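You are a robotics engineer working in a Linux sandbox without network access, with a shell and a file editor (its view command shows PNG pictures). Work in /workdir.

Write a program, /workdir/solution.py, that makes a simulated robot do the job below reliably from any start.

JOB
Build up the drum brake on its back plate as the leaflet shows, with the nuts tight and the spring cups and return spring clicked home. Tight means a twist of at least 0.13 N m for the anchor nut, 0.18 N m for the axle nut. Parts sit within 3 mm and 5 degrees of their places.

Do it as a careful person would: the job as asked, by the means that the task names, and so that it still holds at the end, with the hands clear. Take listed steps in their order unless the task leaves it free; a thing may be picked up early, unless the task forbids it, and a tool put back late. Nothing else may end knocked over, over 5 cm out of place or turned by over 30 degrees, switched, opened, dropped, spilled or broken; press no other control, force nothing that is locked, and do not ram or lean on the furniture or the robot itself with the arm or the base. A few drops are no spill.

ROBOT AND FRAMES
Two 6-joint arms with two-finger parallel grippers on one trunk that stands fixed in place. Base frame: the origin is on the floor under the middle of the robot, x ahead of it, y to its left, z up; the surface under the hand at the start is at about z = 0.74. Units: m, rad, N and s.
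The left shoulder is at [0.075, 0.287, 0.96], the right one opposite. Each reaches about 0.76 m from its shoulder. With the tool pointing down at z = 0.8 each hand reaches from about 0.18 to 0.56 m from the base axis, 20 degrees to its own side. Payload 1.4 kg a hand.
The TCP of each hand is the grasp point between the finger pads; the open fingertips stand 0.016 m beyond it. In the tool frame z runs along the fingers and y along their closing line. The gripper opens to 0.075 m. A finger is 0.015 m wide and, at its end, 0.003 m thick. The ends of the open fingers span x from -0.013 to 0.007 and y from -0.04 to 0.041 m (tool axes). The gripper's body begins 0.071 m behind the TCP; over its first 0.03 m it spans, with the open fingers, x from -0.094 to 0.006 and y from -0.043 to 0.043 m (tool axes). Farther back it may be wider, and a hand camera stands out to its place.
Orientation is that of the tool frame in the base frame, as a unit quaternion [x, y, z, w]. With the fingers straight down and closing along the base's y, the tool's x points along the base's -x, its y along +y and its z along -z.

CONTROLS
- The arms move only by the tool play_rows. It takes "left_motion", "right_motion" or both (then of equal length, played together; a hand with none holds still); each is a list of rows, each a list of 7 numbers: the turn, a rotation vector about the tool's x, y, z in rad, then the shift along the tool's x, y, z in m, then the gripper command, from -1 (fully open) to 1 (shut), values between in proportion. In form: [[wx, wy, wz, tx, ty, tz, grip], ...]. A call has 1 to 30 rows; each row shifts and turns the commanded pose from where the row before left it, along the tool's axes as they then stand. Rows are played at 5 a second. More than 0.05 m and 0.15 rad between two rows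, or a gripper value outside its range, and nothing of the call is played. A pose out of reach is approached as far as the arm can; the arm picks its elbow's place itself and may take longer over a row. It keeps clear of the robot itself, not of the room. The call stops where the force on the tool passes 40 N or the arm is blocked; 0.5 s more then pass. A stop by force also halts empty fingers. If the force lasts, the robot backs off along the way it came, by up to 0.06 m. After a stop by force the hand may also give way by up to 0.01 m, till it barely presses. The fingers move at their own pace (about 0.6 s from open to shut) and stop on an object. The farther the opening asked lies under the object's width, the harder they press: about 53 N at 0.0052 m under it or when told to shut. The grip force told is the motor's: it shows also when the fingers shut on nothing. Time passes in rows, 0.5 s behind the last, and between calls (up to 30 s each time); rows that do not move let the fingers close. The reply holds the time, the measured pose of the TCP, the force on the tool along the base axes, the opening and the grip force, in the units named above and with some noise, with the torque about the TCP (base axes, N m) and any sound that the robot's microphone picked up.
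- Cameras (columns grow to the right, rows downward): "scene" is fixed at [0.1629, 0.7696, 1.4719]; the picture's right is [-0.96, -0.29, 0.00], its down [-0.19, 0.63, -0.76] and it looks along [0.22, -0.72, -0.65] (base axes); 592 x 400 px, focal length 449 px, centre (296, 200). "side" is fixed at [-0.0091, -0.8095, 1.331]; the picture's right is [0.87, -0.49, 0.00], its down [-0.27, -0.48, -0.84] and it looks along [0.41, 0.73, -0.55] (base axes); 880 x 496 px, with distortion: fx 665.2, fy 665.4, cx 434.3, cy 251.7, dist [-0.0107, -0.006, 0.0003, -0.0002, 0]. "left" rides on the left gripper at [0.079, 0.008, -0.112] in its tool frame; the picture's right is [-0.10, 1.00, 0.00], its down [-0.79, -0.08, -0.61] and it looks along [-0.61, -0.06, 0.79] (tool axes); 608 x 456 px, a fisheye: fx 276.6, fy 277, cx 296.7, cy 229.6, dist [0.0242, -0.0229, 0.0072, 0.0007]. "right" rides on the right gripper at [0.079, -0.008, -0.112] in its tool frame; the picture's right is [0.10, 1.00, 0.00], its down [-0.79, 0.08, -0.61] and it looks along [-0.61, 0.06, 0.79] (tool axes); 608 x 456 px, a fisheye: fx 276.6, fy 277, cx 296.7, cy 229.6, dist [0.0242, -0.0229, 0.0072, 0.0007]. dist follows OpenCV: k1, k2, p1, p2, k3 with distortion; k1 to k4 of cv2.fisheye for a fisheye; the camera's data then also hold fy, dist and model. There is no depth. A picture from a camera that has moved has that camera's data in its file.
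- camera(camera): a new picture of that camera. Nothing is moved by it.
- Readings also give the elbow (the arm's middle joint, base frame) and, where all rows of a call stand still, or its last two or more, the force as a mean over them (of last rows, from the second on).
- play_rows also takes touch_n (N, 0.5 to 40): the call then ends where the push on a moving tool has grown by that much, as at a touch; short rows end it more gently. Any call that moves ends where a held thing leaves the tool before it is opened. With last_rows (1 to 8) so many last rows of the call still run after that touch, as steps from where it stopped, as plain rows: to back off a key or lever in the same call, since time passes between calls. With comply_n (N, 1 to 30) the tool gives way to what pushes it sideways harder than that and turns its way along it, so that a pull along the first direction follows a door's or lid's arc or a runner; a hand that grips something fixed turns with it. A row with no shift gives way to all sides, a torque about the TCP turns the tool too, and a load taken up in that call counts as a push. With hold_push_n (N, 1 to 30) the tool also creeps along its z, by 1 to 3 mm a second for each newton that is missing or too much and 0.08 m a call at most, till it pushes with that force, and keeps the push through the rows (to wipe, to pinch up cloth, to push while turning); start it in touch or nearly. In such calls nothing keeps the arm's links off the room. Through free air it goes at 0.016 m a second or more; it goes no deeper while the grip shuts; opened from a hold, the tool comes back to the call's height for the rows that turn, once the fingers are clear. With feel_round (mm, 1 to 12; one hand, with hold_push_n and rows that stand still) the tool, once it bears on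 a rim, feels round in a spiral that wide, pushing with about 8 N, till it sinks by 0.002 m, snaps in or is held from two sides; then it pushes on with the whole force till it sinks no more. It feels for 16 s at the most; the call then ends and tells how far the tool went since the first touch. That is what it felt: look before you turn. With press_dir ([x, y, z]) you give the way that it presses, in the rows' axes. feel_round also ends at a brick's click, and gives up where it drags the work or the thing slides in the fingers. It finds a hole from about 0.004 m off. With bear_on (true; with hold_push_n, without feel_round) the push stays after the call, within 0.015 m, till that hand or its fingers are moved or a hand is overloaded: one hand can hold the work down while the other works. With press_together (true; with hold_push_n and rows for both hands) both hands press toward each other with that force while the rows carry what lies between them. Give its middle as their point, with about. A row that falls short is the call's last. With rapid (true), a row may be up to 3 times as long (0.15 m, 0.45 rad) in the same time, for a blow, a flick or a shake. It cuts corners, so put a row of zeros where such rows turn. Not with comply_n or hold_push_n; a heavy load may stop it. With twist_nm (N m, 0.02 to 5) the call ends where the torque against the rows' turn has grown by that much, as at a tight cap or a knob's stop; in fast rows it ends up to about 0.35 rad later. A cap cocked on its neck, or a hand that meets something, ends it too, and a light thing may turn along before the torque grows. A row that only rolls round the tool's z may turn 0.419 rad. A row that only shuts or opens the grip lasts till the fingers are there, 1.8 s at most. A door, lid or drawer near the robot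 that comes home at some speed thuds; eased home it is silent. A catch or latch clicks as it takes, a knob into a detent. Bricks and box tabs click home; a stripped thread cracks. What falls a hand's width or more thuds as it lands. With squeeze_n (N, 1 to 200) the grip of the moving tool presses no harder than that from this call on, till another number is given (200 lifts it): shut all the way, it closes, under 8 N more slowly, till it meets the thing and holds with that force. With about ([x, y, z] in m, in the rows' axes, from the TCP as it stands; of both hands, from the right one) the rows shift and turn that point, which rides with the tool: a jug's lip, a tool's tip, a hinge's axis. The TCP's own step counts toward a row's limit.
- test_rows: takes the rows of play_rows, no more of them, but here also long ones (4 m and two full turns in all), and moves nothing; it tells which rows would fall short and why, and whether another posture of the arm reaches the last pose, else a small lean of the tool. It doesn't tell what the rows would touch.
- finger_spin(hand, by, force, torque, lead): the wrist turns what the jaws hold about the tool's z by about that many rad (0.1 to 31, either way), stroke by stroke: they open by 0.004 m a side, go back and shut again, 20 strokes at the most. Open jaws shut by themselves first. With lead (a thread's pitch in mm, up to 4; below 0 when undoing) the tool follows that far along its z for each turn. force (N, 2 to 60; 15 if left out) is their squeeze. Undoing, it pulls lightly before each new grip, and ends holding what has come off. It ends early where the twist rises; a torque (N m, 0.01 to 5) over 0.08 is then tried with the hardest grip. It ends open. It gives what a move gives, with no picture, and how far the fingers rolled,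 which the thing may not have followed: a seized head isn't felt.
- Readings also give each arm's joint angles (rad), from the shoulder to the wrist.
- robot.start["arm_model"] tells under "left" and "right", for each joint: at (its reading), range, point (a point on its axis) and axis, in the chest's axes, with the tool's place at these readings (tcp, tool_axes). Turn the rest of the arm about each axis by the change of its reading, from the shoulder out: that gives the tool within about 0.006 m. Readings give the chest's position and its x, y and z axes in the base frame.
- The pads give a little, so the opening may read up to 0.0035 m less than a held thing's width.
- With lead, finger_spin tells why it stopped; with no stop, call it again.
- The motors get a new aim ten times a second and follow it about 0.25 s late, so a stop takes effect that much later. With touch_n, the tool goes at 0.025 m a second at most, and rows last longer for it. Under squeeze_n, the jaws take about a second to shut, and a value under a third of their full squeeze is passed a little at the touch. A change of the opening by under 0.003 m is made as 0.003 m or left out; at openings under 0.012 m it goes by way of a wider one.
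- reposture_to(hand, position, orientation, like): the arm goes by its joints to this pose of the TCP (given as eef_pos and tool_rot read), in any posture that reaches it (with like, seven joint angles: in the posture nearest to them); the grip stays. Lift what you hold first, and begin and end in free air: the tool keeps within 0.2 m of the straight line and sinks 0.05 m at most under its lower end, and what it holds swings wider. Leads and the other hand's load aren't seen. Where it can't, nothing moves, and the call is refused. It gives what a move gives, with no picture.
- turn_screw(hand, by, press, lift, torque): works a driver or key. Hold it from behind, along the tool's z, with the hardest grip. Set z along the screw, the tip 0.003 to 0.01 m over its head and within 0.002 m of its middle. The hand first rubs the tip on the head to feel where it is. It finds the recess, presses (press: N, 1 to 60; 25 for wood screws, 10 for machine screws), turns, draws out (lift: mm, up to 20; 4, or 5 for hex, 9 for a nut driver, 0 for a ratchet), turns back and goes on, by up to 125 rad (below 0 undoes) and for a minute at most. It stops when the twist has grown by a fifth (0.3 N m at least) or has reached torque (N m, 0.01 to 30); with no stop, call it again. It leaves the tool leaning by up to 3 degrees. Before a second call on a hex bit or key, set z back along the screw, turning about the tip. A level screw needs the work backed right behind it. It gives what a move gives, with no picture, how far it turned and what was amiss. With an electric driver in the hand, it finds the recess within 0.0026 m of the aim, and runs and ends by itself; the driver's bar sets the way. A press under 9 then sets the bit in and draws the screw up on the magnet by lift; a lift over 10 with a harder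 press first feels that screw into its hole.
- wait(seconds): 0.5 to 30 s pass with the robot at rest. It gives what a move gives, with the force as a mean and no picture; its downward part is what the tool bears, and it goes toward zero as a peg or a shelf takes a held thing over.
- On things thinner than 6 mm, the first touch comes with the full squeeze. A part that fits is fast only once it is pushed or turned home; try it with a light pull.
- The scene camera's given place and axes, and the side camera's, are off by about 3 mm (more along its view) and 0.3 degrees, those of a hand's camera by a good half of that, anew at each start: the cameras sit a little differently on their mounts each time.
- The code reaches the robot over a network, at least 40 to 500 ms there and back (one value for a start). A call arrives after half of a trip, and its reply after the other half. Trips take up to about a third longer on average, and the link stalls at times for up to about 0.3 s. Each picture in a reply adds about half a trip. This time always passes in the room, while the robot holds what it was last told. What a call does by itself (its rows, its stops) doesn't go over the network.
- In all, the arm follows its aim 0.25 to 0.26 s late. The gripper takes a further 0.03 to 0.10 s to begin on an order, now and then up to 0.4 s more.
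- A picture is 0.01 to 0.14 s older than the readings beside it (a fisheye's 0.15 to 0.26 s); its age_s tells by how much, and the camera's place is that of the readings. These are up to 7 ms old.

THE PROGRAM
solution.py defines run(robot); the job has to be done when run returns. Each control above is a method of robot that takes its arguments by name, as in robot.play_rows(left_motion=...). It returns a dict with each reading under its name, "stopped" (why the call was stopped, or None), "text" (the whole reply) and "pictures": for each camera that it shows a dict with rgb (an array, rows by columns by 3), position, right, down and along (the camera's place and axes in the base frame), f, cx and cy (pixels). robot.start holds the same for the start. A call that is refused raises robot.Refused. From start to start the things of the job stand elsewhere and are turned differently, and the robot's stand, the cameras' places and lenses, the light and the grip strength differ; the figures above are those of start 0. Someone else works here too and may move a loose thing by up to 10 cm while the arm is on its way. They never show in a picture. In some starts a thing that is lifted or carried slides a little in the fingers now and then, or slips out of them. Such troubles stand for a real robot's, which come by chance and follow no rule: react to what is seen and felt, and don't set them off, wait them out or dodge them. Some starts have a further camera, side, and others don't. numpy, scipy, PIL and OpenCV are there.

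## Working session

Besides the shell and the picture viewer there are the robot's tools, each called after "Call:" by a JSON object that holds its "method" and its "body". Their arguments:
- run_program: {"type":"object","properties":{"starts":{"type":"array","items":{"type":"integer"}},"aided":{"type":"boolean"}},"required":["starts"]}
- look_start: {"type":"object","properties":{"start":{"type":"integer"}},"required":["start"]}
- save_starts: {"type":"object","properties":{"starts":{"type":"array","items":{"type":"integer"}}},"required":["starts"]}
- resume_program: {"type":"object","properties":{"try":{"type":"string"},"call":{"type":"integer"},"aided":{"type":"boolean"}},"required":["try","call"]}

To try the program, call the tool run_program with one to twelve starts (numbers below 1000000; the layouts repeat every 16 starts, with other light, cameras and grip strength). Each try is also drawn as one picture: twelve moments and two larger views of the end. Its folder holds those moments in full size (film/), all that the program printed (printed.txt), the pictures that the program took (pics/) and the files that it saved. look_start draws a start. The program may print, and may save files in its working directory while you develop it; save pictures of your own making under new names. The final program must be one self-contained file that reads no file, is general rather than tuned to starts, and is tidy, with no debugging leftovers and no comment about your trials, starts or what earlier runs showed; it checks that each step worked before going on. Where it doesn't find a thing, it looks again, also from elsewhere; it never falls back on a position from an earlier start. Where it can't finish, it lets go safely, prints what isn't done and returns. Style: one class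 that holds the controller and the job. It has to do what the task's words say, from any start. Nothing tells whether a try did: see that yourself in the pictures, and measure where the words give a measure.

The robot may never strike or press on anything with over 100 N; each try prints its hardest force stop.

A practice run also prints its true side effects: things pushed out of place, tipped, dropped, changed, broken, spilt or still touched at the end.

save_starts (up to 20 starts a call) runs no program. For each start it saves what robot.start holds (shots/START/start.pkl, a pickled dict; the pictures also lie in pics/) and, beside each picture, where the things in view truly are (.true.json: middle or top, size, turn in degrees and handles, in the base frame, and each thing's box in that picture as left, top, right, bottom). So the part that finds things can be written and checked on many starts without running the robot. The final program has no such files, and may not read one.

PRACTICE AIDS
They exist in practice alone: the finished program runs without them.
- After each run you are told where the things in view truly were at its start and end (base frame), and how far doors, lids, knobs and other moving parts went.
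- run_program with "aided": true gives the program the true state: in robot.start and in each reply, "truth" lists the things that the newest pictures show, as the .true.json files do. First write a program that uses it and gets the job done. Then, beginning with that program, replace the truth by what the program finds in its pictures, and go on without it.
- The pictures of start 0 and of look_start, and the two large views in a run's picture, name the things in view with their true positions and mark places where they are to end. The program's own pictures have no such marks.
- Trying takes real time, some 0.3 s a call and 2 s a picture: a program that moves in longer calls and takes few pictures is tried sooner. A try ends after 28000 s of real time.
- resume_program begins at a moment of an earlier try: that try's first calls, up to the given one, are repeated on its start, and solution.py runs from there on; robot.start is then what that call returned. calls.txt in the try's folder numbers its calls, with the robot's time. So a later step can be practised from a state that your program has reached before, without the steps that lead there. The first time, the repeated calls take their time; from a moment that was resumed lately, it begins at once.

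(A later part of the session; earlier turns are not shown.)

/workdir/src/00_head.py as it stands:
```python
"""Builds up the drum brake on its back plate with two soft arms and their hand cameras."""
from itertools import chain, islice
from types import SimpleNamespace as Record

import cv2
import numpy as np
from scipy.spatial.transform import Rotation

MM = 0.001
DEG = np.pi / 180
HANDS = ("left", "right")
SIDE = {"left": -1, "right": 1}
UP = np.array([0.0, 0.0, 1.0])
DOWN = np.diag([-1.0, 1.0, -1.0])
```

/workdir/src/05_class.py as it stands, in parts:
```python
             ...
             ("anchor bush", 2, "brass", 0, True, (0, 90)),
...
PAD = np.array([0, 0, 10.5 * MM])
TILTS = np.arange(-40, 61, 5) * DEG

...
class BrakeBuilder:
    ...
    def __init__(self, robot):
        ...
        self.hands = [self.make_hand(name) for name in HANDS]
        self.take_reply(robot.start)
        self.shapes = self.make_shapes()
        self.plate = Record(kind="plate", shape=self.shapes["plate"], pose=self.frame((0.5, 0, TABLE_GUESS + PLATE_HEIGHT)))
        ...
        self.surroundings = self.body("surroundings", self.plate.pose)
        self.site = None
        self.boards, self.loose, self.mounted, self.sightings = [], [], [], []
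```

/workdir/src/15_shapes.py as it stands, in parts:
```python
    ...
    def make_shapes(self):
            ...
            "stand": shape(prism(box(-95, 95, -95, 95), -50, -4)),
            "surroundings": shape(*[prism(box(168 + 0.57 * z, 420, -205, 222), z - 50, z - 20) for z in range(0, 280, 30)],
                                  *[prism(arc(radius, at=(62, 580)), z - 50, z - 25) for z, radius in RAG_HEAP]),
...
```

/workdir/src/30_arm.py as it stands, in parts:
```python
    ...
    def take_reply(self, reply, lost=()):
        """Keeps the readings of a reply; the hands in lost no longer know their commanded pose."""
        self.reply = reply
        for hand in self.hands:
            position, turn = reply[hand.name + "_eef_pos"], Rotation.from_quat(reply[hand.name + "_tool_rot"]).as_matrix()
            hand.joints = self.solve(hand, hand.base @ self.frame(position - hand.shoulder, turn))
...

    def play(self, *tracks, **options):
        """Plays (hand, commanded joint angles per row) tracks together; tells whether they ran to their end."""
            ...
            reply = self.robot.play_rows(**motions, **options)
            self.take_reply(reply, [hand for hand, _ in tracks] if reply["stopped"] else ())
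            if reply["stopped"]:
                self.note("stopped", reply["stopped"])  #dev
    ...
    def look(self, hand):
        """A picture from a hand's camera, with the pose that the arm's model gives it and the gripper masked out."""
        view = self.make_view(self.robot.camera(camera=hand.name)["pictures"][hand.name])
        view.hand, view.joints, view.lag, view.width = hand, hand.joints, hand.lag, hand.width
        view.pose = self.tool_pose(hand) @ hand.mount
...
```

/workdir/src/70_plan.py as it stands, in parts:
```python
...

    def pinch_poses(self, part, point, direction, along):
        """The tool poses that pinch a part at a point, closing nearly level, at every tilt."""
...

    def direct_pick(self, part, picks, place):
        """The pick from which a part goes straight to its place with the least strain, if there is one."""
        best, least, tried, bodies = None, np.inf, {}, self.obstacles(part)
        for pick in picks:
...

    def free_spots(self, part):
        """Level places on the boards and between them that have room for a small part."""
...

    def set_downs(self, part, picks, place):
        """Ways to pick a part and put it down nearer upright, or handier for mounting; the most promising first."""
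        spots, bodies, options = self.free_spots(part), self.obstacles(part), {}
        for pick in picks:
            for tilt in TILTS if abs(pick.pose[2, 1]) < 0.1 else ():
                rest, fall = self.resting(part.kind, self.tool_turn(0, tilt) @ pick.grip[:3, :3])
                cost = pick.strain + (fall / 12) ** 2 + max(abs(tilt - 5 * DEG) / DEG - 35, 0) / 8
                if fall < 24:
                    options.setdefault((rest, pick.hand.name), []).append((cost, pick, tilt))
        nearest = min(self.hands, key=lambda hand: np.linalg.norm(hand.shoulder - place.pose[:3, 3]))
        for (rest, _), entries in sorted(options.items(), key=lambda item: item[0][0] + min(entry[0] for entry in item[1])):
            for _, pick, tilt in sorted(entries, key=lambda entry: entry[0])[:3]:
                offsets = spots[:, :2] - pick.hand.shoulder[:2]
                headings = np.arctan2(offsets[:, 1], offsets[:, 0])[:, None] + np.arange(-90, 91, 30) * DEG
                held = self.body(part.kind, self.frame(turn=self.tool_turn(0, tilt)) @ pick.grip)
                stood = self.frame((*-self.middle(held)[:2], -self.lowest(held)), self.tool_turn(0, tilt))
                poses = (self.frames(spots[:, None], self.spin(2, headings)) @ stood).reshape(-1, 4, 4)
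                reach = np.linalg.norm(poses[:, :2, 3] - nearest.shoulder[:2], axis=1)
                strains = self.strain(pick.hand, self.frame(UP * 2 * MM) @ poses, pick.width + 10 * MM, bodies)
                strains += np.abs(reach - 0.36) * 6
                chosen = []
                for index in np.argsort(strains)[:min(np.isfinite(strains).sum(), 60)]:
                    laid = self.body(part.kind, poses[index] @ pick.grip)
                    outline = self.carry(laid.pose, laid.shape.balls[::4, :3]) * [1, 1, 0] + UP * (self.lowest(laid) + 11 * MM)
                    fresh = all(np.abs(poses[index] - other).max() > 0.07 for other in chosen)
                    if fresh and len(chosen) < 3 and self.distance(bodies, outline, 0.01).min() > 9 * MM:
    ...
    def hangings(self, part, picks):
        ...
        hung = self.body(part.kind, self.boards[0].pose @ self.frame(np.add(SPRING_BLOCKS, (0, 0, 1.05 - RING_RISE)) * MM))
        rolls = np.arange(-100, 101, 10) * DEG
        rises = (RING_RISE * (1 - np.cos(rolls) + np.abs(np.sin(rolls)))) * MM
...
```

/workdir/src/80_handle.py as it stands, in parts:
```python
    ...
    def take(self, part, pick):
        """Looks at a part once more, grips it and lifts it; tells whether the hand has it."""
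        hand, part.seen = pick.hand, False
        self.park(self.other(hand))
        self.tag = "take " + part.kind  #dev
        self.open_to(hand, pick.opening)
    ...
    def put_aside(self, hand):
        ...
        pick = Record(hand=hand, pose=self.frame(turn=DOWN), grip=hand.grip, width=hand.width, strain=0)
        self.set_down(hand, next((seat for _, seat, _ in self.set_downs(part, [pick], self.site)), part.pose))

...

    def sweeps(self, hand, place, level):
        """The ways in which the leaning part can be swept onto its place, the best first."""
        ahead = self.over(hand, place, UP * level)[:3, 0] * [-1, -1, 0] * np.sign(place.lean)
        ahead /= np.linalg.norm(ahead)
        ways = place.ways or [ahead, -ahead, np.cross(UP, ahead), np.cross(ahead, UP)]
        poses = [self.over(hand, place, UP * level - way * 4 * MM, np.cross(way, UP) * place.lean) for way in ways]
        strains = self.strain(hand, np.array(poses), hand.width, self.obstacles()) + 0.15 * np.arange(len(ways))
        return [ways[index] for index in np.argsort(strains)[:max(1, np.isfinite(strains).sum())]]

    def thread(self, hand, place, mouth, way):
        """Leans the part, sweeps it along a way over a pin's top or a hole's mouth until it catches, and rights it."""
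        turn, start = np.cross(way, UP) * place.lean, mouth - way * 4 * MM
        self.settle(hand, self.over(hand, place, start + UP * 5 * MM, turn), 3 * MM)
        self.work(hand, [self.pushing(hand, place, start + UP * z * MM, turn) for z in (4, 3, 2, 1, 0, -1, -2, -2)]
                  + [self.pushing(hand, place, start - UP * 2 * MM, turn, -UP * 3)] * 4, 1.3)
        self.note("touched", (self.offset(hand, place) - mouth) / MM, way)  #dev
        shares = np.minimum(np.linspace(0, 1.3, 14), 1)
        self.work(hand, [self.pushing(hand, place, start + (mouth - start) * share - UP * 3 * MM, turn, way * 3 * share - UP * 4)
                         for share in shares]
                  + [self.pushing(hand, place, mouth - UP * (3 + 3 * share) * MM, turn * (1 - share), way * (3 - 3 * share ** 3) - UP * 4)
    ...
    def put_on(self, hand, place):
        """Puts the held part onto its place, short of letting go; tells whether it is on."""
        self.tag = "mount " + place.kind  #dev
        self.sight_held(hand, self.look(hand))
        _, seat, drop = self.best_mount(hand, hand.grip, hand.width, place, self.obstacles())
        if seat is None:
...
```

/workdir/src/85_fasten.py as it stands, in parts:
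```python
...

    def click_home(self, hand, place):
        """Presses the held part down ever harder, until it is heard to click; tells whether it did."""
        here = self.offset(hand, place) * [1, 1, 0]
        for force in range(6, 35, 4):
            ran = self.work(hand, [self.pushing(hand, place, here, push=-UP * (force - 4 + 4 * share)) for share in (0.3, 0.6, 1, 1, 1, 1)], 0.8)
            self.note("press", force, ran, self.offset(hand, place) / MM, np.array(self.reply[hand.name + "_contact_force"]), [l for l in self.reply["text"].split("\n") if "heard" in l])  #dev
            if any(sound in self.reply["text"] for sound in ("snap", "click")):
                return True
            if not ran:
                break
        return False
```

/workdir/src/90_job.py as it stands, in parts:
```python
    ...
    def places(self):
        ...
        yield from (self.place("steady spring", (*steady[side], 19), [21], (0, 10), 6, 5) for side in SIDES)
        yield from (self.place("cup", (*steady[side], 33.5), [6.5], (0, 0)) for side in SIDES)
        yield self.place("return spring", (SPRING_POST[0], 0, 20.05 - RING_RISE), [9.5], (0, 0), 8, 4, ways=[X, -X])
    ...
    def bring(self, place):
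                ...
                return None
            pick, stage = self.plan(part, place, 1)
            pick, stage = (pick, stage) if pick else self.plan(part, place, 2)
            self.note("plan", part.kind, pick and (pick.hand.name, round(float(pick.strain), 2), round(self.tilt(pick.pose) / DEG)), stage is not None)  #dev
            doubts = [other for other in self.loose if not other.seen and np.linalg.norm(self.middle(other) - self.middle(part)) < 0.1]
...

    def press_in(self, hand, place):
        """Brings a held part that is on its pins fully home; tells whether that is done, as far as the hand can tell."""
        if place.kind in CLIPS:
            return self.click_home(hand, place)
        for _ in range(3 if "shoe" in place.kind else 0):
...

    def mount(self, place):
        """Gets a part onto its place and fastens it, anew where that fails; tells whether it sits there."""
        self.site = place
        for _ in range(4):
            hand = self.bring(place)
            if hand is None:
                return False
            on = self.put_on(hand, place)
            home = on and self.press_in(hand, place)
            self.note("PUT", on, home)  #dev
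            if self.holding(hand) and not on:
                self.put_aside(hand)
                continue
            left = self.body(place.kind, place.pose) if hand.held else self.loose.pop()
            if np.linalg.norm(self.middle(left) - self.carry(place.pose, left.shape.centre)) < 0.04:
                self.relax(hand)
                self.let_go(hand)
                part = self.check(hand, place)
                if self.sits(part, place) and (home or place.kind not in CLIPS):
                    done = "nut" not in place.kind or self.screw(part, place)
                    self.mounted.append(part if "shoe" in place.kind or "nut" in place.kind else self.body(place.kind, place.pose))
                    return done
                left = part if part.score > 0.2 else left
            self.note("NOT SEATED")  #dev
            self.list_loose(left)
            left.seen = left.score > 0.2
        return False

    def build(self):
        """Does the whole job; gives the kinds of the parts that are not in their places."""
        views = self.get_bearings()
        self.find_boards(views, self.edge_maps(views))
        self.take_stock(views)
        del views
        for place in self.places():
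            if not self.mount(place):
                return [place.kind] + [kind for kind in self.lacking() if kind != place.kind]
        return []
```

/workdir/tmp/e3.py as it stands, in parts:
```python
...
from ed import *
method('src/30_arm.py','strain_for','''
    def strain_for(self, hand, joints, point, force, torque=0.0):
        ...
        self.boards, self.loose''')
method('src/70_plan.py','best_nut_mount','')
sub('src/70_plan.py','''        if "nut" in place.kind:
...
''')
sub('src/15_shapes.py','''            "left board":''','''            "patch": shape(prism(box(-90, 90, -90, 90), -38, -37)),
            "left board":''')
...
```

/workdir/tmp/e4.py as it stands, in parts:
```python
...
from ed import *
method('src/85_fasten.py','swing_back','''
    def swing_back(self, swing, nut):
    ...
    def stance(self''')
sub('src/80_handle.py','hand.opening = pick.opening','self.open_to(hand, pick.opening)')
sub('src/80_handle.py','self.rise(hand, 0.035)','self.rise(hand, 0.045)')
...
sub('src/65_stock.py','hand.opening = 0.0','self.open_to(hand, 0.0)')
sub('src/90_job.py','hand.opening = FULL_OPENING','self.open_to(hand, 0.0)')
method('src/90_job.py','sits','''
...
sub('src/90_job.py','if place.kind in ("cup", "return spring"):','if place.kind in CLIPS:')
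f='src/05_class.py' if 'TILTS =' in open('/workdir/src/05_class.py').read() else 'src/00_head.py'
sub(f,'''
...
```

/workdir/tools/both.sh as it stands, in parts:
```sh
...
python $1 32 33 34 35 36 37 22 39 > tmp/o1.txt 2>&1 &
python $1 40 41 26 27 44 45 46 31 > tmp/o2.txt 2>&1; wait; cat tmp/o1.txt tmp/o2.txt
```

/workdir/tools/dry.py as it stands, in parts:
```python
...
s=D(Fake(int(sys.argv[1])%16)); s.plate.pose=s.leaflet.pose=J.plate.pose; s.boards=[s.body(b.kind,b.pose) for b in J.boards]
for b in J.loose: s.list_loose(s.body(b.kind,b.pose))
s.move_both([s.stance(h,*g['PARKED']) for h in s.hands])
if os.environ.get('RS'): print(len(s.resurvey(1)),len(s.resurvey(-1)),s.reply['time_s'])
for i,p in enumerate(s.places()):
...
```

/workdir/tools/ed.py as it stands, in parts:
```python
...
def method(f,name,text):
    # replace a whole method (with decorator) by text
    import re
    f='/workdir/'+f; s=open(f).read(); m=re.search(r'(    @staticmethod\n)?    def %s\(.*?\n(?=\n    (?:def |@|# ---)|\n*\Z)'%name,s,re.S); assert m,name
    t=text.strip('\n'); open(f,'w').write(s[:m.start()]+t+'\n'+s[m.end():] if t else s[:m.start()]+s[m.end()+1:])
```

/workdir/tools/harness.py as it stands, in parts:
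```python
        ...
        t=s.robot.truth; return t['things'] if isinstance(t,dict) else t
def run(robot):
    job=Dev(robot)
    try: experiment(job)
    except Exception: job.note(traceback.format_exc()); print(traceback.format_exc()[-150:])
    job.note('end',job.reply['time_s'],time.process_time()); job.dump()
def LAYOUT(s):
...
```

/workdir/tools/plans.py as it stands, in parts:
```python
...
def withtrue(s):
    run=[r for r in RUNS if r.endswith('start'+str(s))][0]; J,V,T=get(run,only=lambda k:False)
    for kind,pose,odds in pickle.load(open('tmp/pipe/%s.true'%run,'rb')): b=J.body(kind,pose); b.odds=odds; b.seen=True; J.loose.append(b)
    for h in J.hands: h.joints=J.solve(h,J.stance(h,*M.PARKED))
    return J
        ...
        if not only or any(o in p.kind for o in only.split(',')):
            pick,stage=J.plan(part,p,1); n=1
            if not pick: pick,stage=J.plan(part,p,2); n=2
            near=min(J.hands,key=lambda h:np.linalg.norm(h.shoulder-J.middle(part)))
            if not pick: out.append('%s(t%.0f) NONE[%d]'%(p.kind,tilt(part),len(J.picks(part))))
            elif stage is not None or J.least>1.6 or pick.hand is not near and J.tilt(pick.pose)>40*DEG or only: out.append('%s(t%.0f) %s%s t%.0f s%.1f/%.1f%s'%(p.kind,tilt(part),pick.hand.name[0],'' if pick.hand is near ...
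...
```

View /workdir/tmp/m.png

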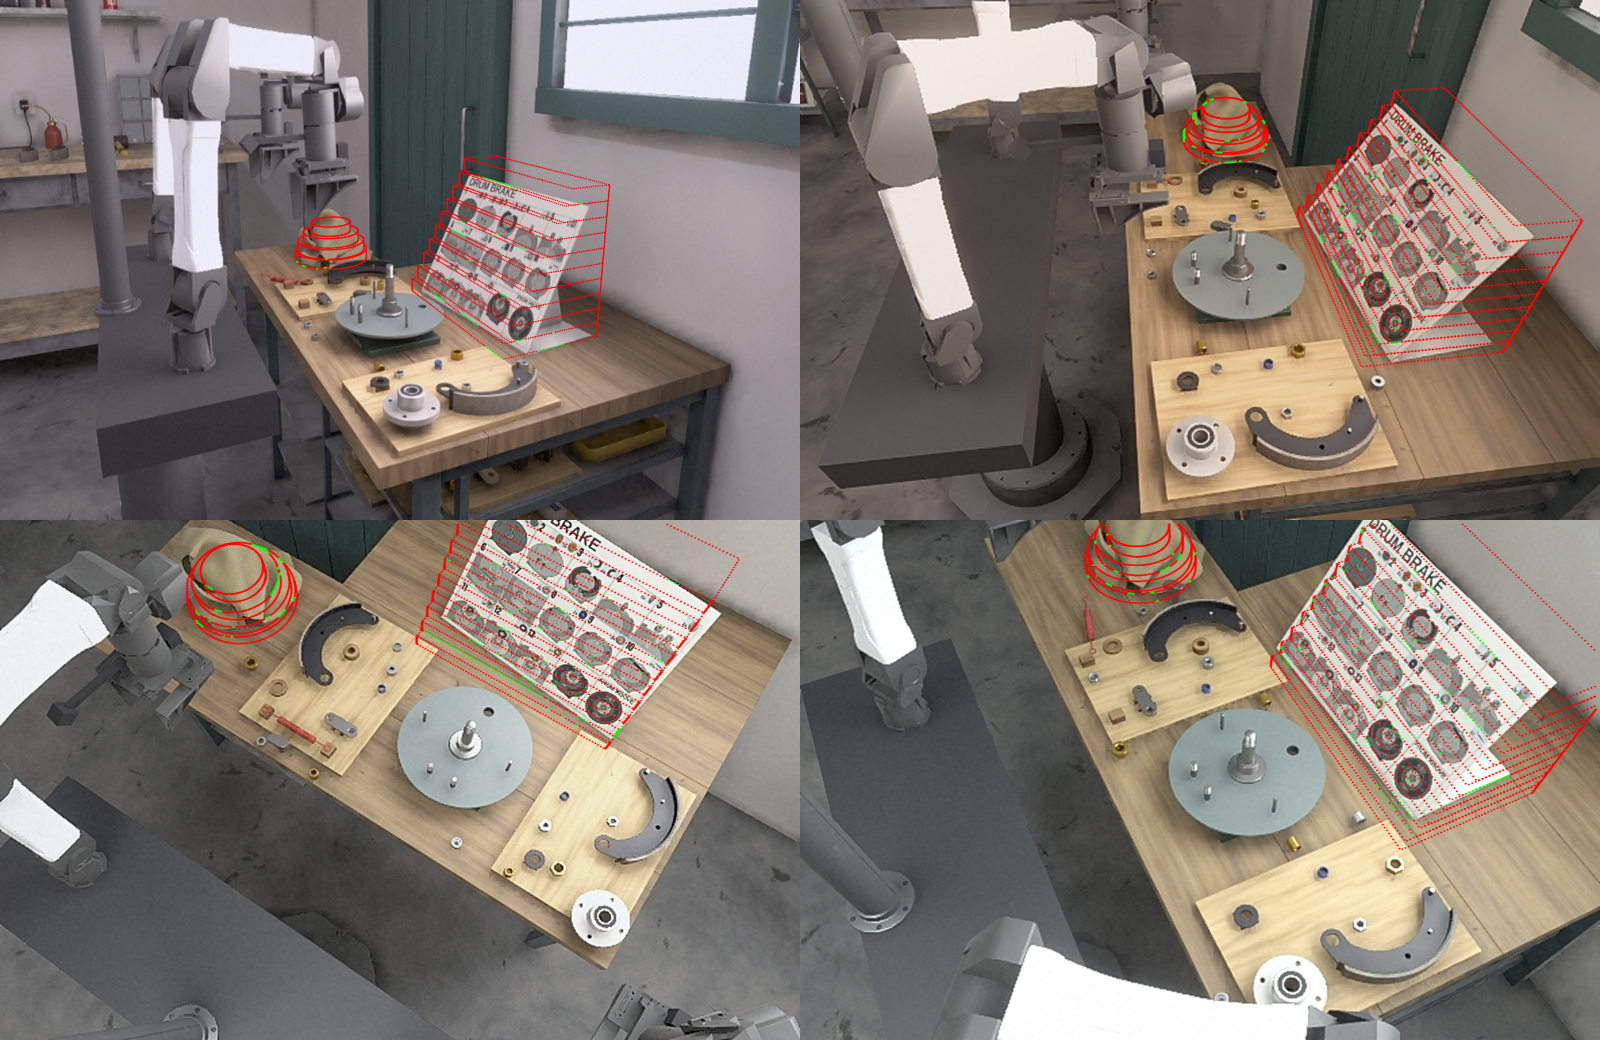

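```bash
cd /workdir; export OMP_NUM_THREADS=1 OPENBLAS_NUM_THREADS=1; python - <<'E'
import sys; sys.path.insert(0,'tools')
from ed import *
sub('src/15_shapes.py','420, -205, 222)','420, -226, 230)')
sub('src/05_class.py','TILTS = np.arange(-40, 61, 5) * DEG','''TILTS = np.r_[np.arange(-40, 45, 5), np.arange(45, 61, 2.5)] * DEG
# Where room is short, a pinch may be moved ahead and up by so many mm.
NUDGES = ((0, 0), (0, 2), (3, 0), (-3, 0), (0, 4), (3, 3), (-3, 3), (0, 6), (0, 8))
# The tries to get a part onto its pin: the steps by which the aim is moved ahead and aside, and whether the part leans.
TRIES = ((0, 0, True), (0, 0, True), (0, 0, False), (1, 0, True), (-1, 0, True), (0, 0, True), (0, 1, False), (0, -1, False))''')
sub('src/05_class.py','self.site = None\n','self.site, self.snapped, self.spent = None, False, []\n')

method('src/70_plan.py','pinch_poses','''
    def pinch_poses(self, part, point, direction, width, along):
        """The tool poses that pinch a part at a point, closing nearly level, at every tilt."""
        point, direction = self.carry(part.pose, np.multiply(point, MM)), part.pose[:3, :3] @ direction
        if along:
            closings = [direction] if abs(direction[2]) < 0.3 else []
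        elif abs(direction[2]) > 0.99:
            closings = self.spin(2, np.arange(0, np.pi, 15 * DEG))[:, :, 0]
        else:
            level = np.cross(direction, UP) / np.linalg.norm(direction[:2])
            leans = np.arange(-36, 37, 12) * DEG if part.kind == "return spring" else [0]
            closings = [level * np.cos(lean) + np.cross(direction, level) * np.sin(lean) for lean in leans]
        turns = [np.zeros((0, 3, 3))]
        for closing in (*closings, *np.negative(closings)):
            down = (closing * closing[2] - UP) / np.linalg.norm(closing[:2])
            turns.append(np.c_[np.cross(closing, down), closing, down] @ self.spin(1, -TILTS))
        turns = np.concatenate(turns)
        poses = self.frames(point - turns @ PAD, turns)
        floor = self.floor_under(point[None], [self.plate, *self.boards])[0]
        poses[:, 2, 3] += np.clip(floor + 1.5 * MM - self.tip_height(poses, 0), 0, 5 * MM)
        fingers = self.finger_balls((width + 3) * MM)
        centres = fingers[:, :3] @ np.swapaxes(turns, 1, 2) + poses[:, None, :3, 3]
        return poses[(self.distance([part], centres, 0.015) - fingers[:, 3]).min(1, initial=1) > 0]

    def tip_height(self, poses, opening):
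        """How high the lowest point of the fingers is."""
        tips = self.finger_balls(opening)[:20]
        return (poses[:, 2, :3] @ tips[:, :3].T - tips[:, 3]).min(1) + poses[:, 2, 3]
''')
method('src/70_plan.py','picks','''
    def pinch_strains(self, hand, poses, width, bodies):
        """For each pose, the least strain with which the fingers close on a width, and the opening that goes with it."""
        spares = np.array([18, 12, 7]) * MM
        strains = np.tile(self.strain(hand, poses, width, bodies), (3, 1))
        strains[:, self.slack(self.solve(hand, self.frame(UP * 0.03) @ poses)) < 0.02] = np.inf
        free = np.isfinite(strains[0])
        for row, spare, toll in zip(strains, spares, (0, 0.25, 0.8)):
            row[free] = np.maximum(row[free], self.strain(hand, poses[free], width + spare, bodies)) + toll
        return strains.min(0), width + spares[strains.argmin(0)]

    def picks(self, part, nudges=NUDGES[:1]):
        """The ways in which either hand can take a part, the easiest first; ways already tried count as harder."""
        picks, others = [], self.obstacles(part)
        top = (self.carry(part.pose, part.shape.balls[:, :3])[:, 2] + part.shape.balls[:, 3]).max()
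        for point, direction, width, along in PINCHES[part.kind]:
            plain = self.pinch_poses(part, point, direction, width, along)
            rolls = abs(part.pose[2, 2]) < 0.7 and not (along and direction[2]) or part.kind == "return spring"
            headroom = (self.carry(part.pose, np.multiply(point, MM))[2] if rolls else top - 1.5 * MM) - 3.5 * MM - self.tip_height(plain, 0)
            for hand in self.hands:
                best = {}
                for ahead, up in nudges:
                    toll = (ahead ** 2 + up ** 2) / 36
                    open_ = [k for k in range(len(plain)) if up * MM <= max(headroom[k], 0) and (k not in best or best[k].strain > toll + 0.9)]
                    poses = plain[open_]
                    poses[:, :3, 3] += (np.cross(poses[:, :3, 1], UP) * ahead + UP * up) * MM
                    for k, pose, strain, opening in zip(open_, poses, *self.pinch_strains(hand, poses, width * MM, others)):
                        if strain + toll < (best[k].strain if k in best else np.inf):
                            best[k] = Record(hand=hand, pose=pose, grip=self.inverse(pose) @ part.pose, width=width * MM,
                                             opening=opening, strain=strain + toll)
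                picks += best.values()
        for pick in picks:
            gaps = [(pose - pick.pose)[:3] * [1, 1, 1, 15] for pose in self.spent]
            pick.strain += sum(np.exp(-(gap ** 2).sum() / 0.3) for gap in gaps)
        return sorted(picks, key=lambda pick: pick.strain)
''')
method('src/70_plan.py','free_spots','''
    def berths(self, part, turn, bodies):
        """The poses, of a part so turned and then at any yaw, in which it has room and level ground to itself."""
        x, y = np.meshgrid(np.arange(-0.15, 0.141, 0.02), np.arange(-0.38, 0.381, 0.02))
        spots = self.carry(self.plate.pose, np.c_[x.ravel(), y.ravel(), np.zeros(x.size)])
        spots[:, 2] = self.floor_under(spots, [self.plate, *self.boards])
        spots = spots[(spots[:, 2] < self.plate.pose[2, 3] - 0.02) & (self.distance(bodies, spots + UP * 11 * MM) > 9 * MM)]
        laid = self.laid(part.kind, turn, np.zeros(2), 0)
        outline = self.carry(laid.pose, laid.shape.balls[::len(laid.shape.balls) // 40, :3]) * [1, 1, 0]
        if "shoe" not in part.kind:
            outline = np.vstack([outline, np.c_[self.arc(22)[::9] * MM, np.zeros(13)]])
        moves = self.frames(spots[:, None], self.spin(2, np.arange(0, 360, 15) * DEG)).reshape(-1, 4, 4)
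        points = outline @ np.swapaxes(moves[:, :3, :3], 1, 2) + moves[:, None, :3, 3]
        level = np.abs(self.floor_under(points, [self.plate, *self.boards]) - points[..., 2]).max(1) < 2 * MM
        roomy = self.distance(bodies, points[level] + UP * 11 * MM, 0.01).min(1, initial=1) > 9 * MM
        return moves[level][roomy] @ laid.pose
''')
method('src/70_plan.py','set_downs','''
    def set_downs(self, part, picks, place):
        """Ways to pick a part and put it down nearer upright, or handier for mounting; the most promising first."""
        bodies, options, order = self.obstacles(part), {}, KINDS[part.kind].order
        for pick in picks:
            for tilt in TILTS if abs(pick.pose[2, 1]) < 0.1 else ():
                rest, fall = self.resting(part.kind, self.tool_turn(0, tilt) @ pick.grip[:3, :3])
                cost = pick.strain + (fall / 12) ** 2 + max(abs(tilt - 5 * DEG) / DEG - 35, 0) / 8
                if fall < 24:
                    options.setdefault((rest, pick.hand.name), []).append((cost, pick, tilt))
        nearest = min(self.hands, key=lambda hand: np.linalg.norm(hand.shoulder - place.pose[:3, 3]))
        for (rest, _), entries in sorted(options.items(), key=lambda item: item[0][0] + min(entry[0] for entry in item[1])):
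            for _, pick, tilt in sorted(entries, key=lambda entry: entry[0])[:3]:
                seats = self.berths(part, self.tool_turn(0, tilt) @ pick.grip[:3, :3], bodies)
                poses = seats @ self.inverse(pick.grip)
                strains = self.strain(pick.hand, self.frame(UP * 2 * MM) @ poses, pick.width + 10 * MM, bodies)
                strains += np.abs(np.linalg.norm(poses[:, :2, 3] - nearest.shoulder[:2], axis=1) - 0.36) * 6
                if order in (1, 2) and rest == 0:
                    strains -= 0.5 * np.cos(order * (self.heading(seats) - self.heading(place.pose)))
                for _ in range(3):
                    if np.isfinite(strains).any():
                        index = strains.argmin()
                        yield pick, seats[index], self.settled(self.body(part.kind, seats[index]), rest)
                        strains[np.abs((poses - poses[index]) * [1, 1, 1, 6]).max((1, 2)) < 0.4] = np.inf
''')
method('src/70_plan.py','plan','''
    def plan(self, part, picks, place, detours):
        """The first pick on a way to mount a part, and where to put it down in between (None: nowhere)."""
        pick = self.direct_pick(part, picks, place)
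        if pick or not detours:
            return pick, None
        moves = self.set_downs(part, picks, place)
        if part.kind == "return spring":
            moves = chain(self.hangings(part, picks), (move for move in moves if move[2].pose[2, 2] < 0.9))
        loose = self.loose
        for pick, seat, result in islice(moves, 12 // detours):
            self.loose = [body for body in loose if body is not part]
            onward = self.plan(result, self.picks(result), place, detours - 1)[0]
            self.loose = loose
            if onward:
                return pick, seat
        return None, None
''')
sub('src/90_job.py','''            pick, stage = self.plan(part, place, 1)
            pick, stage = (pick, stage) if pick else self.plan(part, place, 2)
''','''            picks = self.picks(part, NUDGES)
            pick, stage = self.plan(part, picks, place, 1)
            pick, stage = (pick, stage) if pick else self.plan(part, picks, place, 2)
''')
sub('src/80_handle.py','''        hand, part.seen = pick.hand, False
''','''        hand, part.seen = pick.hand, False
        self.spent.append(pick.pose)
''')
sub('src/90_job.py','        self.site = place\n','        self.site, self.spent = place, []\n')
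sub('tools/plans.py','pick,stage=J.plan(part,p,1); n=1','pk=J.picks(part,M.NUDGES); pick,stage=J.plan(part,pk,p,1); n=1')
sub('tools/plans.py','J.plan(part,p,2)','J.plan(part,pk,p,2)')
sub('tools/plans.py','len(J.picks(part))','len(pk)')
sub('tools/plans.py',"b=J.body(kind,pose); b.odds","b=J.body(kind,pose@J.likenesses(kind)[-1] if pose[2,2]<-.9 and M.KINDS[kind].reversible else pose); b.odds")
sub('tools/both.sh',' 45 46 31',' 45')
E
python -c "
import sys; sys.path.insert(0,'tools')
from dev import *
M=load(); print(len(M.BrakeBuilder.arc(22)[::9]))"; time tools/both.sh tools/plans.py
```

```text
13
L0 [ 0.41 -0.03] 26s roller(t90) l t48 s1.5/0.7 via1; cup(t180) r t48 s0.7/1.1 via1; return spring(t5) rX t52 s0.6/0.9
L1 [ 0.46 -0.03] 29s return spring(t125) l t-0 s0.5/0.3 via1
L2 [ 0.46 -0.03] 33s camshaft(t89) rX t10 s0.3/0.2 via2; return spring(t50) l t10 s0.5/2.9
L3 [ 0.46 -0.08] 23s return spring(t10) rX t48 s2.0/2.9
L4 [ 0.61 -0.08] 19s cam bush(t0) l t10 s0.0/1.4 via1; camshaft(t0) rX t48 s0.2/1.5; roller(t0) l t60 s2.1/3.6; roller(t0) r t58 s0.8/2.0; return spring(t136) l t5 s0.1/3.0 via1
L5 [ 0.51 -0.07] 20s anchor bush(t90) r t40 s0.8/1.7; camshaft(t0) l t50 s0.5/2.3
L6 [ 0.46 -0.07] 23s cup(t180) r t48 s0.8/1.2 via1; return spring(t54) rX t25 s0.5/0.3 via1
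L7 [ 0.51 -0.08] 117s left shoe(t2) l t15 s0.0/0.0 via1; return spring(t169) NONE[1424]
L8 [ 0.51 -0.08] 147s camshaft(t0) rX t60 s0.8/1.2; return spring(t180) NONE[201]
L9 [0.51 0.03] 23s anchor bush(t90) l t20 s1.0/1.3 via1; roller(t90) r t30 s0.4/1.6 via1
L10 [ 0.56 -0.07] 23s cam bush(t0) rX t58 s0.5/1.3; camshaft(t0) l t45 s0.2/0.4 via1; roller(t0) r t55 s0.7/1.8; roller(t0) l t35 s0.6/1.7 via1; return spring(t13) l t10 s0.5/1.3 via1
L11 [0.51 0.07] 20s return spring(t47) l t5 s1.2/1.9
L12 [ 0.46 -0.08] 23s cam bush(t147) l t35 s1.2/1.3 via1; roller(t90) l t45 s0.9/2.1 via1; return spring(t126) l t5 s0.1/0.3 via1
L13 [ 0.56 -0.03] 21s cam bush(t180) rX t-40 s1.2/0.9 via1; camshaft(t0) l t10 s0.0/1.1 via1; roller(t0) r t50 s0.8/2.4; roller(t0) NONE[0]; return spring(t3) rX t48 s0.6/1.0; axle nut(t90) NONE[0]
real	4m49.153s
user	8m54.110s
sys	0m4.800s
```

```bash
cd /workdir; export OMP_NUM_THREADS=1 OPENBLAS_NUM_THREADS=1; python - <<'E'
import sys; sys.path.insert(0,'tools')
from ed import *
sub('src/05_class.py','(0, 6), (0, 8))','(0, 6), (0, 8), (0, 12))')
method('src/70_plan.py','picks','''
    def headroom(self, part, point, flat):
        """How high the fingertips may stay and still grip a part: under its top, or under the axis of one that could roll out."""
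        if part.kind == "return spring" or abs(part.pose[2, 2]) < 0.7 and not flat:
            return self.carry(part.pose, np.multiply(point, MM))[2] - 3.5 * MM
        return self.carry(part.pose, part.shape.balls[:, :3])[:, 2].max() - 4 * MM

    def picks(self, part, nudges=NUDGES[:1]):
        """The ways in which either hand can take a part, the easiest first; ways already tried count as harder."""
        picks, others = [], self.obstacles(part)
        for (point, direction, width, along), hand in product(PINCHES[part.kind], self.hands):
            plain, best = self.pinch_poses(part, point, direction, width, along), {}
            room = np.maximum(self.headroom(part, point, along and direction[2]) - self.tip_height(plain), 0.1 * MM) / MM
            for ahead, up in nudges:
                tolls = (ahead / 6) ** 2 + 0.05 * up + 1.2 * (up / room) ** 2
                worth = [k for k in np.flatnonzero(up <= room) if k not in best or best[k].strain > tolls[k] + 0.9]
                poses = plain[worth]
                poses[:, :3, 3] += (np.cross(poses[:, :3, 1], UP) * ahead + UP * up) * MM
                for k, pose, strain, opening in zip(worth, poses, *self.pinch_strains(hand, poses, width * MM, others)):
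                    if strain + tolls[k] < (best[k].strain if k in best else np.inf):
                        best[k] = Record(hand=hand, pose=pose, grip=self.inverse(pose) @ part.pose, width=width * MM,
                                         opening=opening, strain=strain + tolls[k])
            picks += best.values()
        for pick, pose in product(picks, self.spent):
            pick.strain += np.exp(-(((pose - pick.pose) * [1, 1, 1, 15]) ** 2).sum() / 0.3)
        return sorted(picks, key=lambda pick: pick.strain)
''')
sub('src/00_head.py','chain, islice','chain, islice, product')
sub('src/70_plan.py','self.tip_height(poses, 0)','self.tip_height(poses)')
sub('src/70_plan.py','def tip_height(self, poses, opening):','def tip_height(self, poses):')
sub('src/70_plan.py','self.finger_balls(opening)[:20]','self.finger_balls(0)[:20]')
sub('src/70_plan.py','rolls = np.arange(-100, 101, 10) * DEG','rolls = np.arange(-120, 121, 10) * DEG')
sub('src/70_plan.py','''    def direct_pick(self, part, picks, place):
        """The pick from which a part goes straight to its place with the least strain, if there is one."""
        best, least, tried, bodies = None, np.inf, {}, self.obstacles(part)''','''    def direct_pick(self, part, picks, place, least):
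        """The pick from which a part goes straight to its place with the least strain, if there is one under that."""
        best, tried, bodies = None, {}, self.obstacles(part)''')
sub('src/70_plan.py','def plan(self, part, picks, place, detours):','def plan(self, part, picks, place, detours, bearable):')
sub('src/70_plan.py','self.direct_pick(part, picks, place)','self.direct_pick(part, picks, place, bearable)')
sub('src/70_plan.py','self.picks(result), place, detours - 1)[0]','self.picks(result), place, detours - 1, bearable - 0.6)[0]')
sub('src/70_plan.py','''        return None, None
''','''        return None, None

    def best_plan(self, part, place):
        """A plan for a part that is easy on the arm, or else any that there is."""
        picks = self.picks(part, NUDGES)
        plans = (self.plan(part, picks, place, *terms) for terms in ((1, 2.6), (1, np.inf), (2, np.inf)))
        return next((plan for plan in plans if plan[0]), (None, None))
''')
sub('src/90_job.py','''            picks = self.picks(part, NUDGES)
            pick, stage = self.plan(part, picks, place, 1)
            pick, stage = (pick, stage) if pick else self.plan(part, picks, place, 2)
''','''            pick, stage = self.best_plan(part, place)
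''')
sub('tools/plans.py','''pk=J.picks(part,M.NUDGES); pick,stage=J.plan(part,pk,p,1); n=1
            if not pick: pick,stage=J.plan(part,pk,p,2); n=2''','''pick,stage=J.best_plan(part,p); n=1''')
sub('tools/plans.py','len(pk)','len(J.picks(part,M.NUDGES))')
sub('tools/plans.py',"    for h in J.hands: h.joints","""    for b in J.loose:
        if b.kind=='return spring' and int(s)%16 in (4,7,8,13): b.pose=J.boards[0].pose@J.frame(np.add(M.SPRING_BLOCKS,(0,0,-4.35))*1e-3)
    for h in J.hands: h.joints""")

# arms: lost commands and sounds
sub('src/30_arm.py','''        self.reply = reply
''','''        self.reply = reply
        self.listen(reply)
''')
sub('src/30_arm.py','''    def play(self, *tracks''','''    def listen(self, reply):
        """Notes whether a clip was last heard to snap home or to pop off."""
        for sound in re.findall(r"snap|click|pop", " ".join(re.findall(r"heard:.*", reply["text"]))):
            self.snapped = sound != "pop"
            self.note("HEARD", sound)  #dev

    def play(self, *tracks''')
sub('src/00_head.py','from itertools','import re\nfrom itertools')
sub('src/30_arm.py','''            self.take_reply(reply, [hand for hand, _ in tracks] if reply["stopped"] else ())
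''','''            self.take_reply(reply, [hand for hand, _ in tracks if reply["stopped"]])
            if "out of reach" in reply["text"]: self.note("REACH", re.findall(r"out of reach.*", reply["text"])[0][40:150])  #dev
''')
sub('src/30_arm.py','''        view = self.make_view(self.robot.camera(camera=hand.name)["pictures"][hand.name])
''','''        reply = self.robot.camera(camera=hand.name)
        self.listen(reply)
        view = self.make_view(reply["pictures"][hand.name])
''')
sub('src/05_class.py','''        self.take_reply(robot.start)
''','''        self.snapped = False
        self.take_reply(robot.start)
''')
sub('src/05_class.py','self.site, self.snapped, self.spent = None, False, []','self.site, self.spent = None, []')
E
grep -n -B2 -A12 "out of reach" runs/018_start49/replies.txt | cut -c1-220 | head -30; grep -n -A6 "^18[0-9] .*settle\|^19[0-9] .*settle" runs/018_start51/log.txt | head -0; W=200 tools/lg.sh 018_start51 '=====' | grep -n "plan\|shut" | head -8; python -c "
import pickle; d=pickle.load(open('shots/0/start.pkl','rb')); print(d.keys()); print(d['text'][:300])"
```

```text
105-#62 play_rows {'left_motion': 22}
106-time_s: 173.9
107:left hand out of reach, approached as far as the arm can: row 7 (row 7: the arm would meet the robot's body; short by 0.003 m and 0.0 rad)
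108-left joints allow a turn about the tool's z of: [2.443, -1.745]
109-#63 play_rows {'left_motion': 16}
110-time_s: 174.9
111:left hand out of reach, approached as far as the arm can: row 2 (row 2: the arm would meet the robot's body; short by 0.005 m and 0.035 rad)
112-left joints allow a turn about the tool's z of: [2.443, -1.745]
113-#64 play_rows {'left_motion': 16}
114-time_s: 176.4
115:left hand out of reach, approached as far as the arm can: row 4 (row 4: the arm would meet the robot's body; short by 0.006 m and 0.052 rad)
116-left joints allow a turn about the tool's z of: [2.443, -1.745]
117-#65 play_rows {'left_motion': 16}
118-time_s: 180.2
119-left joints allow a turn about the tool's z of: [2.618, -1.745]
120-#66 play_rows {'left_motion': 1}
121-time_s: 181.3
122-left joints allow a turn about the tool's z of: [2.618, -1.745]
123-#67 play_rows {'left_motion': 1, 'squeeze_n': 200}
124-time_s: 182.3
125-left joints allow a turn about the tool's z of: [2.618, -1.745]
126-#68 play_rows {'left_motion': 11}
127-time_s: 185.2
3:56 plan anchor bush ('right', 0.01, 5) False
5:62 shut right 17 16.1 60.2
25:89 plan anchor bush ('left', 0.05, 10) False
27:97 shut left 17 0 46.3
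29:103 plan anchor bush ('left', 0.05, 10) False
31:112 shut left 17 0 46.1
33:118 plan anchor bush ('left', 0.08, 10) False
35:127 shut left 17 0 46.1
dict_keys(['stopped', 'text', 'time_s', 'left_eef_pos', 'left_tool_rot', 'left_contact_force', 'left_wrist_torque', 'left_grip_width', 'left_finger_force', 'left_joint angles', 'left_elbow', 'right_eef_pos', 'right_tool_rot', 'right_contact_force', 'right_wrist_torque', 'right_grip_width', 'right_finger_force', 'right_joint angles', 'right_elbow', 'chest position', 'chest axes', 'pictures', 'arm_model'])
time_s: 0.0
left_eef_pos: [0.252, 0.107, 1.0247]
left_tool_rot: [0.007, 1.0, 0.0, 0.002]
left_contact_force: [-0.8, -0.2, -1.1]
left_wrist_torque: [-0.01, -0.02, 0.0]
left_grip_width: 0.0751
left_finger_force: 0.0
left_joint angles: [0.689, 0.14, 0.0, 1.497, 1.503, 1.573, 0.675]
left_elbow: [0.104, 
```

```bash
cd /workdir; awk '$1>=89 && $1<=112' runs/018_start51/log.txt | grep -E "settle|route" | cut -d' ' -f1,4- | cut -c1-120; grep -A2 -E "^#(9[0-9]|10[0-9]) " runs/018_start51/replies.txt | grep -E "^#|out of" | cut -c1-200 | sed 's/out of reach, approached as far as the arm can//; s/the arm would meet the robot.s body//'
```

```text
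89 route left 0.458 0.84
90 settle left [0.25 0.00 0.17 -0.37 0.06 -0.01] [-0.1536 -0.9545 -0.542]
92 settle left [0.33 -3.91 -1.17 5.49 0.04 0.22] [-3.12 -0.08 17.88]
93 settle left [0.34 -3.88 -1.20 5.49 0.04 0.23] [-3.03 -0.18 17.88]
94 settle left [0.32 -3.89 -1.18 5.49 0.04 0.21] [-3.03 -0.08 17.88]
95 settle left [0.33 -3.89 -1.16 5.46 0.04 0.22] [-3.12 -0.08 17.78]
99 route left 1.41 0.87
101 route left 5 0.84
103 route left 1.63 0.84
105 settle left [0.11 -0.26 0.25 -0.56 0.19 0.15] [1.30 -0.79 0.22]
107 settle left [-0.16 -4.57 -0.64 5.19 0.05 0.03] [-2.20 2.03 18.92]
108 settle left [-0.14 -4.53 -0.65 5.17 0.05 0.05] [-2.20 1.93 18.81]
109 settle left [-0.12 -4.55 -0.63 5.16 0.05 0.06] [-2.29 1.92 18.82]
110 settle left [-0.13 -4.55 -0.59 5.13 0.05 0.05] [-2.38 2.02 18.72]
#90 play_rows {'left_motion': 30}
#92 play_rows {'left_motion': 22}
left hand : row 3 (row 3: ; short by 0.004 m and 0.0 rad)
#93 play_rows {'left_motion': 16}
left hand : row 1 (row 1: ; short by 0.01 m and 0.0 rad)
#94 play_rows {'left_motion': 16}
left hand : row 1 (row 1: ; short by 0.01 m and 0.0 rad)
#95 play_rows {'left_motion': 16}
left hand : row 1 (row 1: ; short by 0.01 m and 0.0 rad)
#96 play_rows {'left_motion': 1}
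#97 play_rows {'left_motion': 1, 'squeeze_n': 200}
#98 play_rows {'left_motion': 1}
#99 play_rows {'left_motion': 11}
#100 play_rows {'left_motion': 19}
#102 play_rows {'left_motion': 22}
#104 play_rows {'left_motion': 30}
#105 play_rows {'left_motion': 2}
#107 play_rows {'left_motion': 22}
left hand : row 3 (row 3: ; short by 0.004 m and 0.0 rad)
#108 play_rows {'left_motion': 16}
left hand : row 1 (row 1: ; short by 0.011 m and 0.0 rad)
#109 play_rows {'left_motion': 16}
left hand : row 1 (row 1: ; short by 0.011 m and 0.0 rad)
```

```bash
cd /workdir; export OMP_NUM_THREADS=1 OPENBLAS_NUM_THREADS=1; python - <<'E'
import sys; sys.path.insert(0,'tools')
from ed import *
method('src/80_handle.py','sweeps','''
    def sweeps(self, hand, place, level):
        """The ways in which there is room and reach to sweep the leaning part onto its place, the best first."""
        if not place.lean:
            return []
        ahead = self.over(hand, place, UP * level)[:3, 0] * [-1, -1, 0] * np.sign(place.lean)
        ahead /= np.linalg.norm(ahead)
        ways = place.ways or [ahead, -ahead, np.cross(UP, ahead), np.cross(ahead, UP)]
        poses = [self.over(hand, place, UP * level - way * 4 * MM, np.cross(way, UP) * place.lean) for way in ways]
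        strains = self.strain(hand, np.array(poses), hand.width, self.obstacles()) + 0.15 * np.arange(len(ways))
        return [ways[index] for index in np.argsort(strains)[:np.isfinite(strains).sum()]]

    def peck(self, hand, place, mouth):
        """Sets the part straight down on a pin's top or a hole's mouth, whose chamfer may lead it in."""
        self.settle(hand, self.over(hand, place, mouth + UP * 4 * MM), 1.6 * MM)
        self.work(hand, [self.pushing(hand, place, mouth + UP * z * MM) for z in range(3, -5, -1)]
                  + [self.pushing(hand, place, mouth - UP * 4 * MM, push=-UP * force) for force in (1, 2, 3, 3, 3, 3, 3, 3)], 1.3)
        self.note("pecked", (self.offset(hand, place) - mouth) / MM)  #dev
''')
method('src/80_handle.py','engage','''
    def caught(self, hand, place, level, floor):
        """Lets the part down from a level and feels whether a pin guides it; a clip is then pressed home."""
        if place.kind in CLIPS:
            here = self.offset(hand, place)
            return self.snapped or here[2] < level - MM and np.linalg.norm(here[:2]) < 6 * MM and self.click_home(hand, place)
        probe = max(floor, level - 12 * MM)
        self.lower(hand, place, probe)
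        here = self.offset(hand, place)
        if not self.holding(hand) or here[2] > max(probe + 3.5 * MM, (probe + level) / 2) or np.linalg.norm(here[:2]) > 11 * MM:
            return False
        centre, apart = self.wiggle(hand, place, 1.5)
        return apart < 8 * MM + place.play and np.linalg.norm(centre[:2]) < 9 * MM

    def engage(self, hand, place, level, floor):
        """Gets the part onto a pin or step that it meets at a level, and down to a floor; tells whether it is on."""
        ways = self.sweeps(hand, place, level)
        for attempt, (ahead, aside, leaning) in enumerate(TRIES):
            across = self.tool_pose(hand)[:3, 1] * [1, 1, 0]
            slip = (np.cross(across, UP) * ahead + across * aside) * (level == place.levels[0])
            if leaning and ways:
                self.thread(hand, place, UP * level + slip * 4 * MM, ways[attempt % len(ways)])
            else:
                self.peck(hand, place, UP * level + slip * 2.2 * MM)
            if self.holding(hand) and self.caught(hand, place, level, floor):
                if floor < level - 12 * MM:
                    self.lower(hand, place, floor)
                return self.holding(hand)
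            if self.holding(hand):
                self.draw_up(hand, place, level + 8 * MM)
            if not self.holding(hand):
                return False
            self.sight_held(hand, self.locate(hand))
        return False
''')
sub('src/80_handle.py','''        self.tag = "mount " + place.kind  #dev
''','''        self.tag = "mount " + place.kind  #dev
        self.snapped = False
''')
method('src/85_fasten.py','click_home','''
    def click_home(self, hand, place):
        """Presses the held clip down ever harder until it is heard to snap, and eases off; tells whether it has snapped."""
        here = self.offset(hand, place) * [1, 1, 0]
        for force in range(7, 28, 4):
            ran = self.work(hand, [self.pushing(hand, place, here, push=-UP * (force - 4 + 4 * share)) for share in (0.3, 0.6, 1, 1, 1, 1)], 0.8)
            now = self.offset(hand, place)
            self.note("press", force, ran, now / MM, np.array(self.reply[hand.name + "_contact_force"]))  #dev
            if self.snapped or not ran or not self.holding(hand) or force > 10 and now[2] > place.levels[0] - 2.5 * MM:
                break
        if ran and hand.held:
            self.work(hand, [self.pushing(hand, place, now, push=-UP * push) for push in np.r_[np.linspace(force, 2, 6)[1:], 2, 2, 2]], 0.8)
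        return self.snapped
''')
sub('src/90_job.py','self.place("cup", (*steady[side], 33.5), [6.5], (0, 0))','self.place("cup", (*steady[side], 33.5), [6.5], (0, 0), 0)')
method('src/90_job.py','press_in','''
    def bed_in(self, hand, place):
        """Stirs a shoe that is on its pins until its eye has dropped over the bush; eases the push off any part but a clip."""
        for _ in range(3 if "shoe" in place.kind else 0):
            if self.holding(hand):
                self.stir(hand, place, 0.0)
            if not self.holding(hand) or self.offset(hand, place)[2] < 2.5 * MM:
                break
        if place.kind not in CLIPS:
            self.relax(hand)
''')
method('src/90_job.py','mount','''
    def mount(self, place):
        """Gets a part onto its place and fastens it, anew where that fails; tells whether it sits there."""
        self.site, self.spent = place, []
        for _ in range(5):
            hand = self.bring(place)
            if hand is None:
                return False
            on = self.put_on(hand, place)
            self.note("PUT", on)  #dev
            if on:
                self.bed_in(hand, place)
            elif self.holding(hand):
                self.put_aside(hand)
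                continue
            left = self.body(place.kind, place.pose) if self.holding(hand) else self.loose.pop()
            self.let_go(hand)
            if np.linalg.norm((self.middle(left) - self.carry(place.pose, left.shape.centre))[:2]) < 0.03:
                part = self.check(hand, place)
                if self.sits(part, place) and (self.snapped or place.kind not in CLIPS):
                    done = "nut" not in place.kind or self.screw(part, place)
                    self.mounted.append(part if "shoe" in place.kind or "nut" in place.kind else self.body(place.kind, place.pose))
                    return done
                left = part if part.score > 0.2 else left
            self.note("NOT SEATED")  #dev
            self.list_loose(left)
            left.seen = left.score > 0.2
        return False
''')
method('src/90_job.py','build','''
    def build(self):
        """Mounts the parts in their order, as far as that succeeds."""
        views = self.get_bearings()
        self.find_boards(views, self.edge_maps(views))
        self.take_stock(views)
        del views
        for place in self.places():
            if not self.mount(place):
                return
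            self.done += 1

    def clear_hands(self):
        """Sets down whatever is still held, and takes both hands away from the work."""
        for hand in self.hands:
            if self.holding(hand):
                self.put_aside(hand)
        for hand in sorted(self.hands, key=lambda hand: self.tool_pose(hand)[2, 3]):
            self.park(hand)

    def work_through(self):
        """Does the job, leaves the hands clear and says what isn't done."""
        for stage in (self.build, self.clear_hands):
            try:
                stage()
            except self.robot.Refused as refusal:
                print("A move was refused:", refusal)
                self.take_reply(self.reply, self.hands)
        undone = [place.kind for place in self.places()][self.done:]
        print("Not done: " + ", ".join(undone) if undone else "The brake is built up.")
''')
sub('src/05_class.py','self.site, self.spent = None, []','self.site, self.spent, self.done = None, [], 0')
open('src/99_run.py','w').write('''

def run(robot):
    BrakeBuilder(robot).work_through()
''')
E
tail -c 300 src/90_job.py; cat tools/dry.py | head -70
```

```text
t self.robot.Refused as refusal:
                print("A move was refused:", refusal)
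                self.take_reply(self.reply, self.hands)
        undone = [place.kind for place in self.places()][self.done:]
        print("Not done: " + ", ".join(undone) if undone else "The brake is built up.")
# dry run of the whole job with a kinematic stand-in and no real vision
import sys; sys.path.insert(0,'/workdir/tools')
from fake import *
import plans,time
g={}; exec(open('/workdir/solution.py').read(),g); os.makedirs('/workdir/tmp/fake',exist_ok=True); J=plans.withtrue(sys.argv[1]); os.chdir('/workdir/tmp/fake')
D=g['Dev']
D.sight_plate=lambda *a,**k:None; D.resight=lambda *a:True
def shut(s,h,w,squeeze=0): s.set_opening(h,w); return True
D.shut=shut; D.inspect=lambda s,p:[p]; D.wiggle0=D.wiggle; D.wiggle=lambda s,h,p,f:(s.wiggle0(h,p,f)[0]*[0,0,1],0); D.sits=lambda *a:True
ch=D.click_home; D.click_home=lambda s,h,p:(ch(s,h,p),True)[1]; to=D.turn_on; D.turn_on=lambda s,sw,n,p:(to(s,sw,n,p),s.stands_firm(sw.hand,p.kind),n.pose[2,3]<p.pose[2,3])[2]
sh=D.sight_held
def sight_held(s,h,v): k=h.grip,h.grasp; sh(s,h,v); h.grip,h.grasp=k
D.sight_held=sight_held; sp=D.sight_placed; D.sight_placed=lambda s,v,p:(sp(s,v,p),s.body(p.kind,s.frame(np.array([0,0,.003*('nut' in p.kind)]))@p.pose))[1]
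s=D(Fake(int(sys.argv[1])%16)); s.plate.pose=s.leaflet.pose=J.plate.pose; s.boards=[s.body(b.kind,b.pose) for b in J.boards]
for b in J.loose: s.list_loose(s.body(b.kind,b.pose))
s.move_both([s.stance(h,*g['PARKED']) for h in s.hands])
if os.environ.get('RS'): print(len(s.resurvey(1)),len(s.resurvey(-1)),s.reply['time_s'])
for i,p in enumerate(s.places()):
    s.note('=====',i,p.kind); t=s.reply['time_s']; t0=time.process_time(); ok=s.mount(p); print(p.kind,ok,round(s.reply['time_s']-t),round(time.process_time()-t0),end='; ',flush=True)
```

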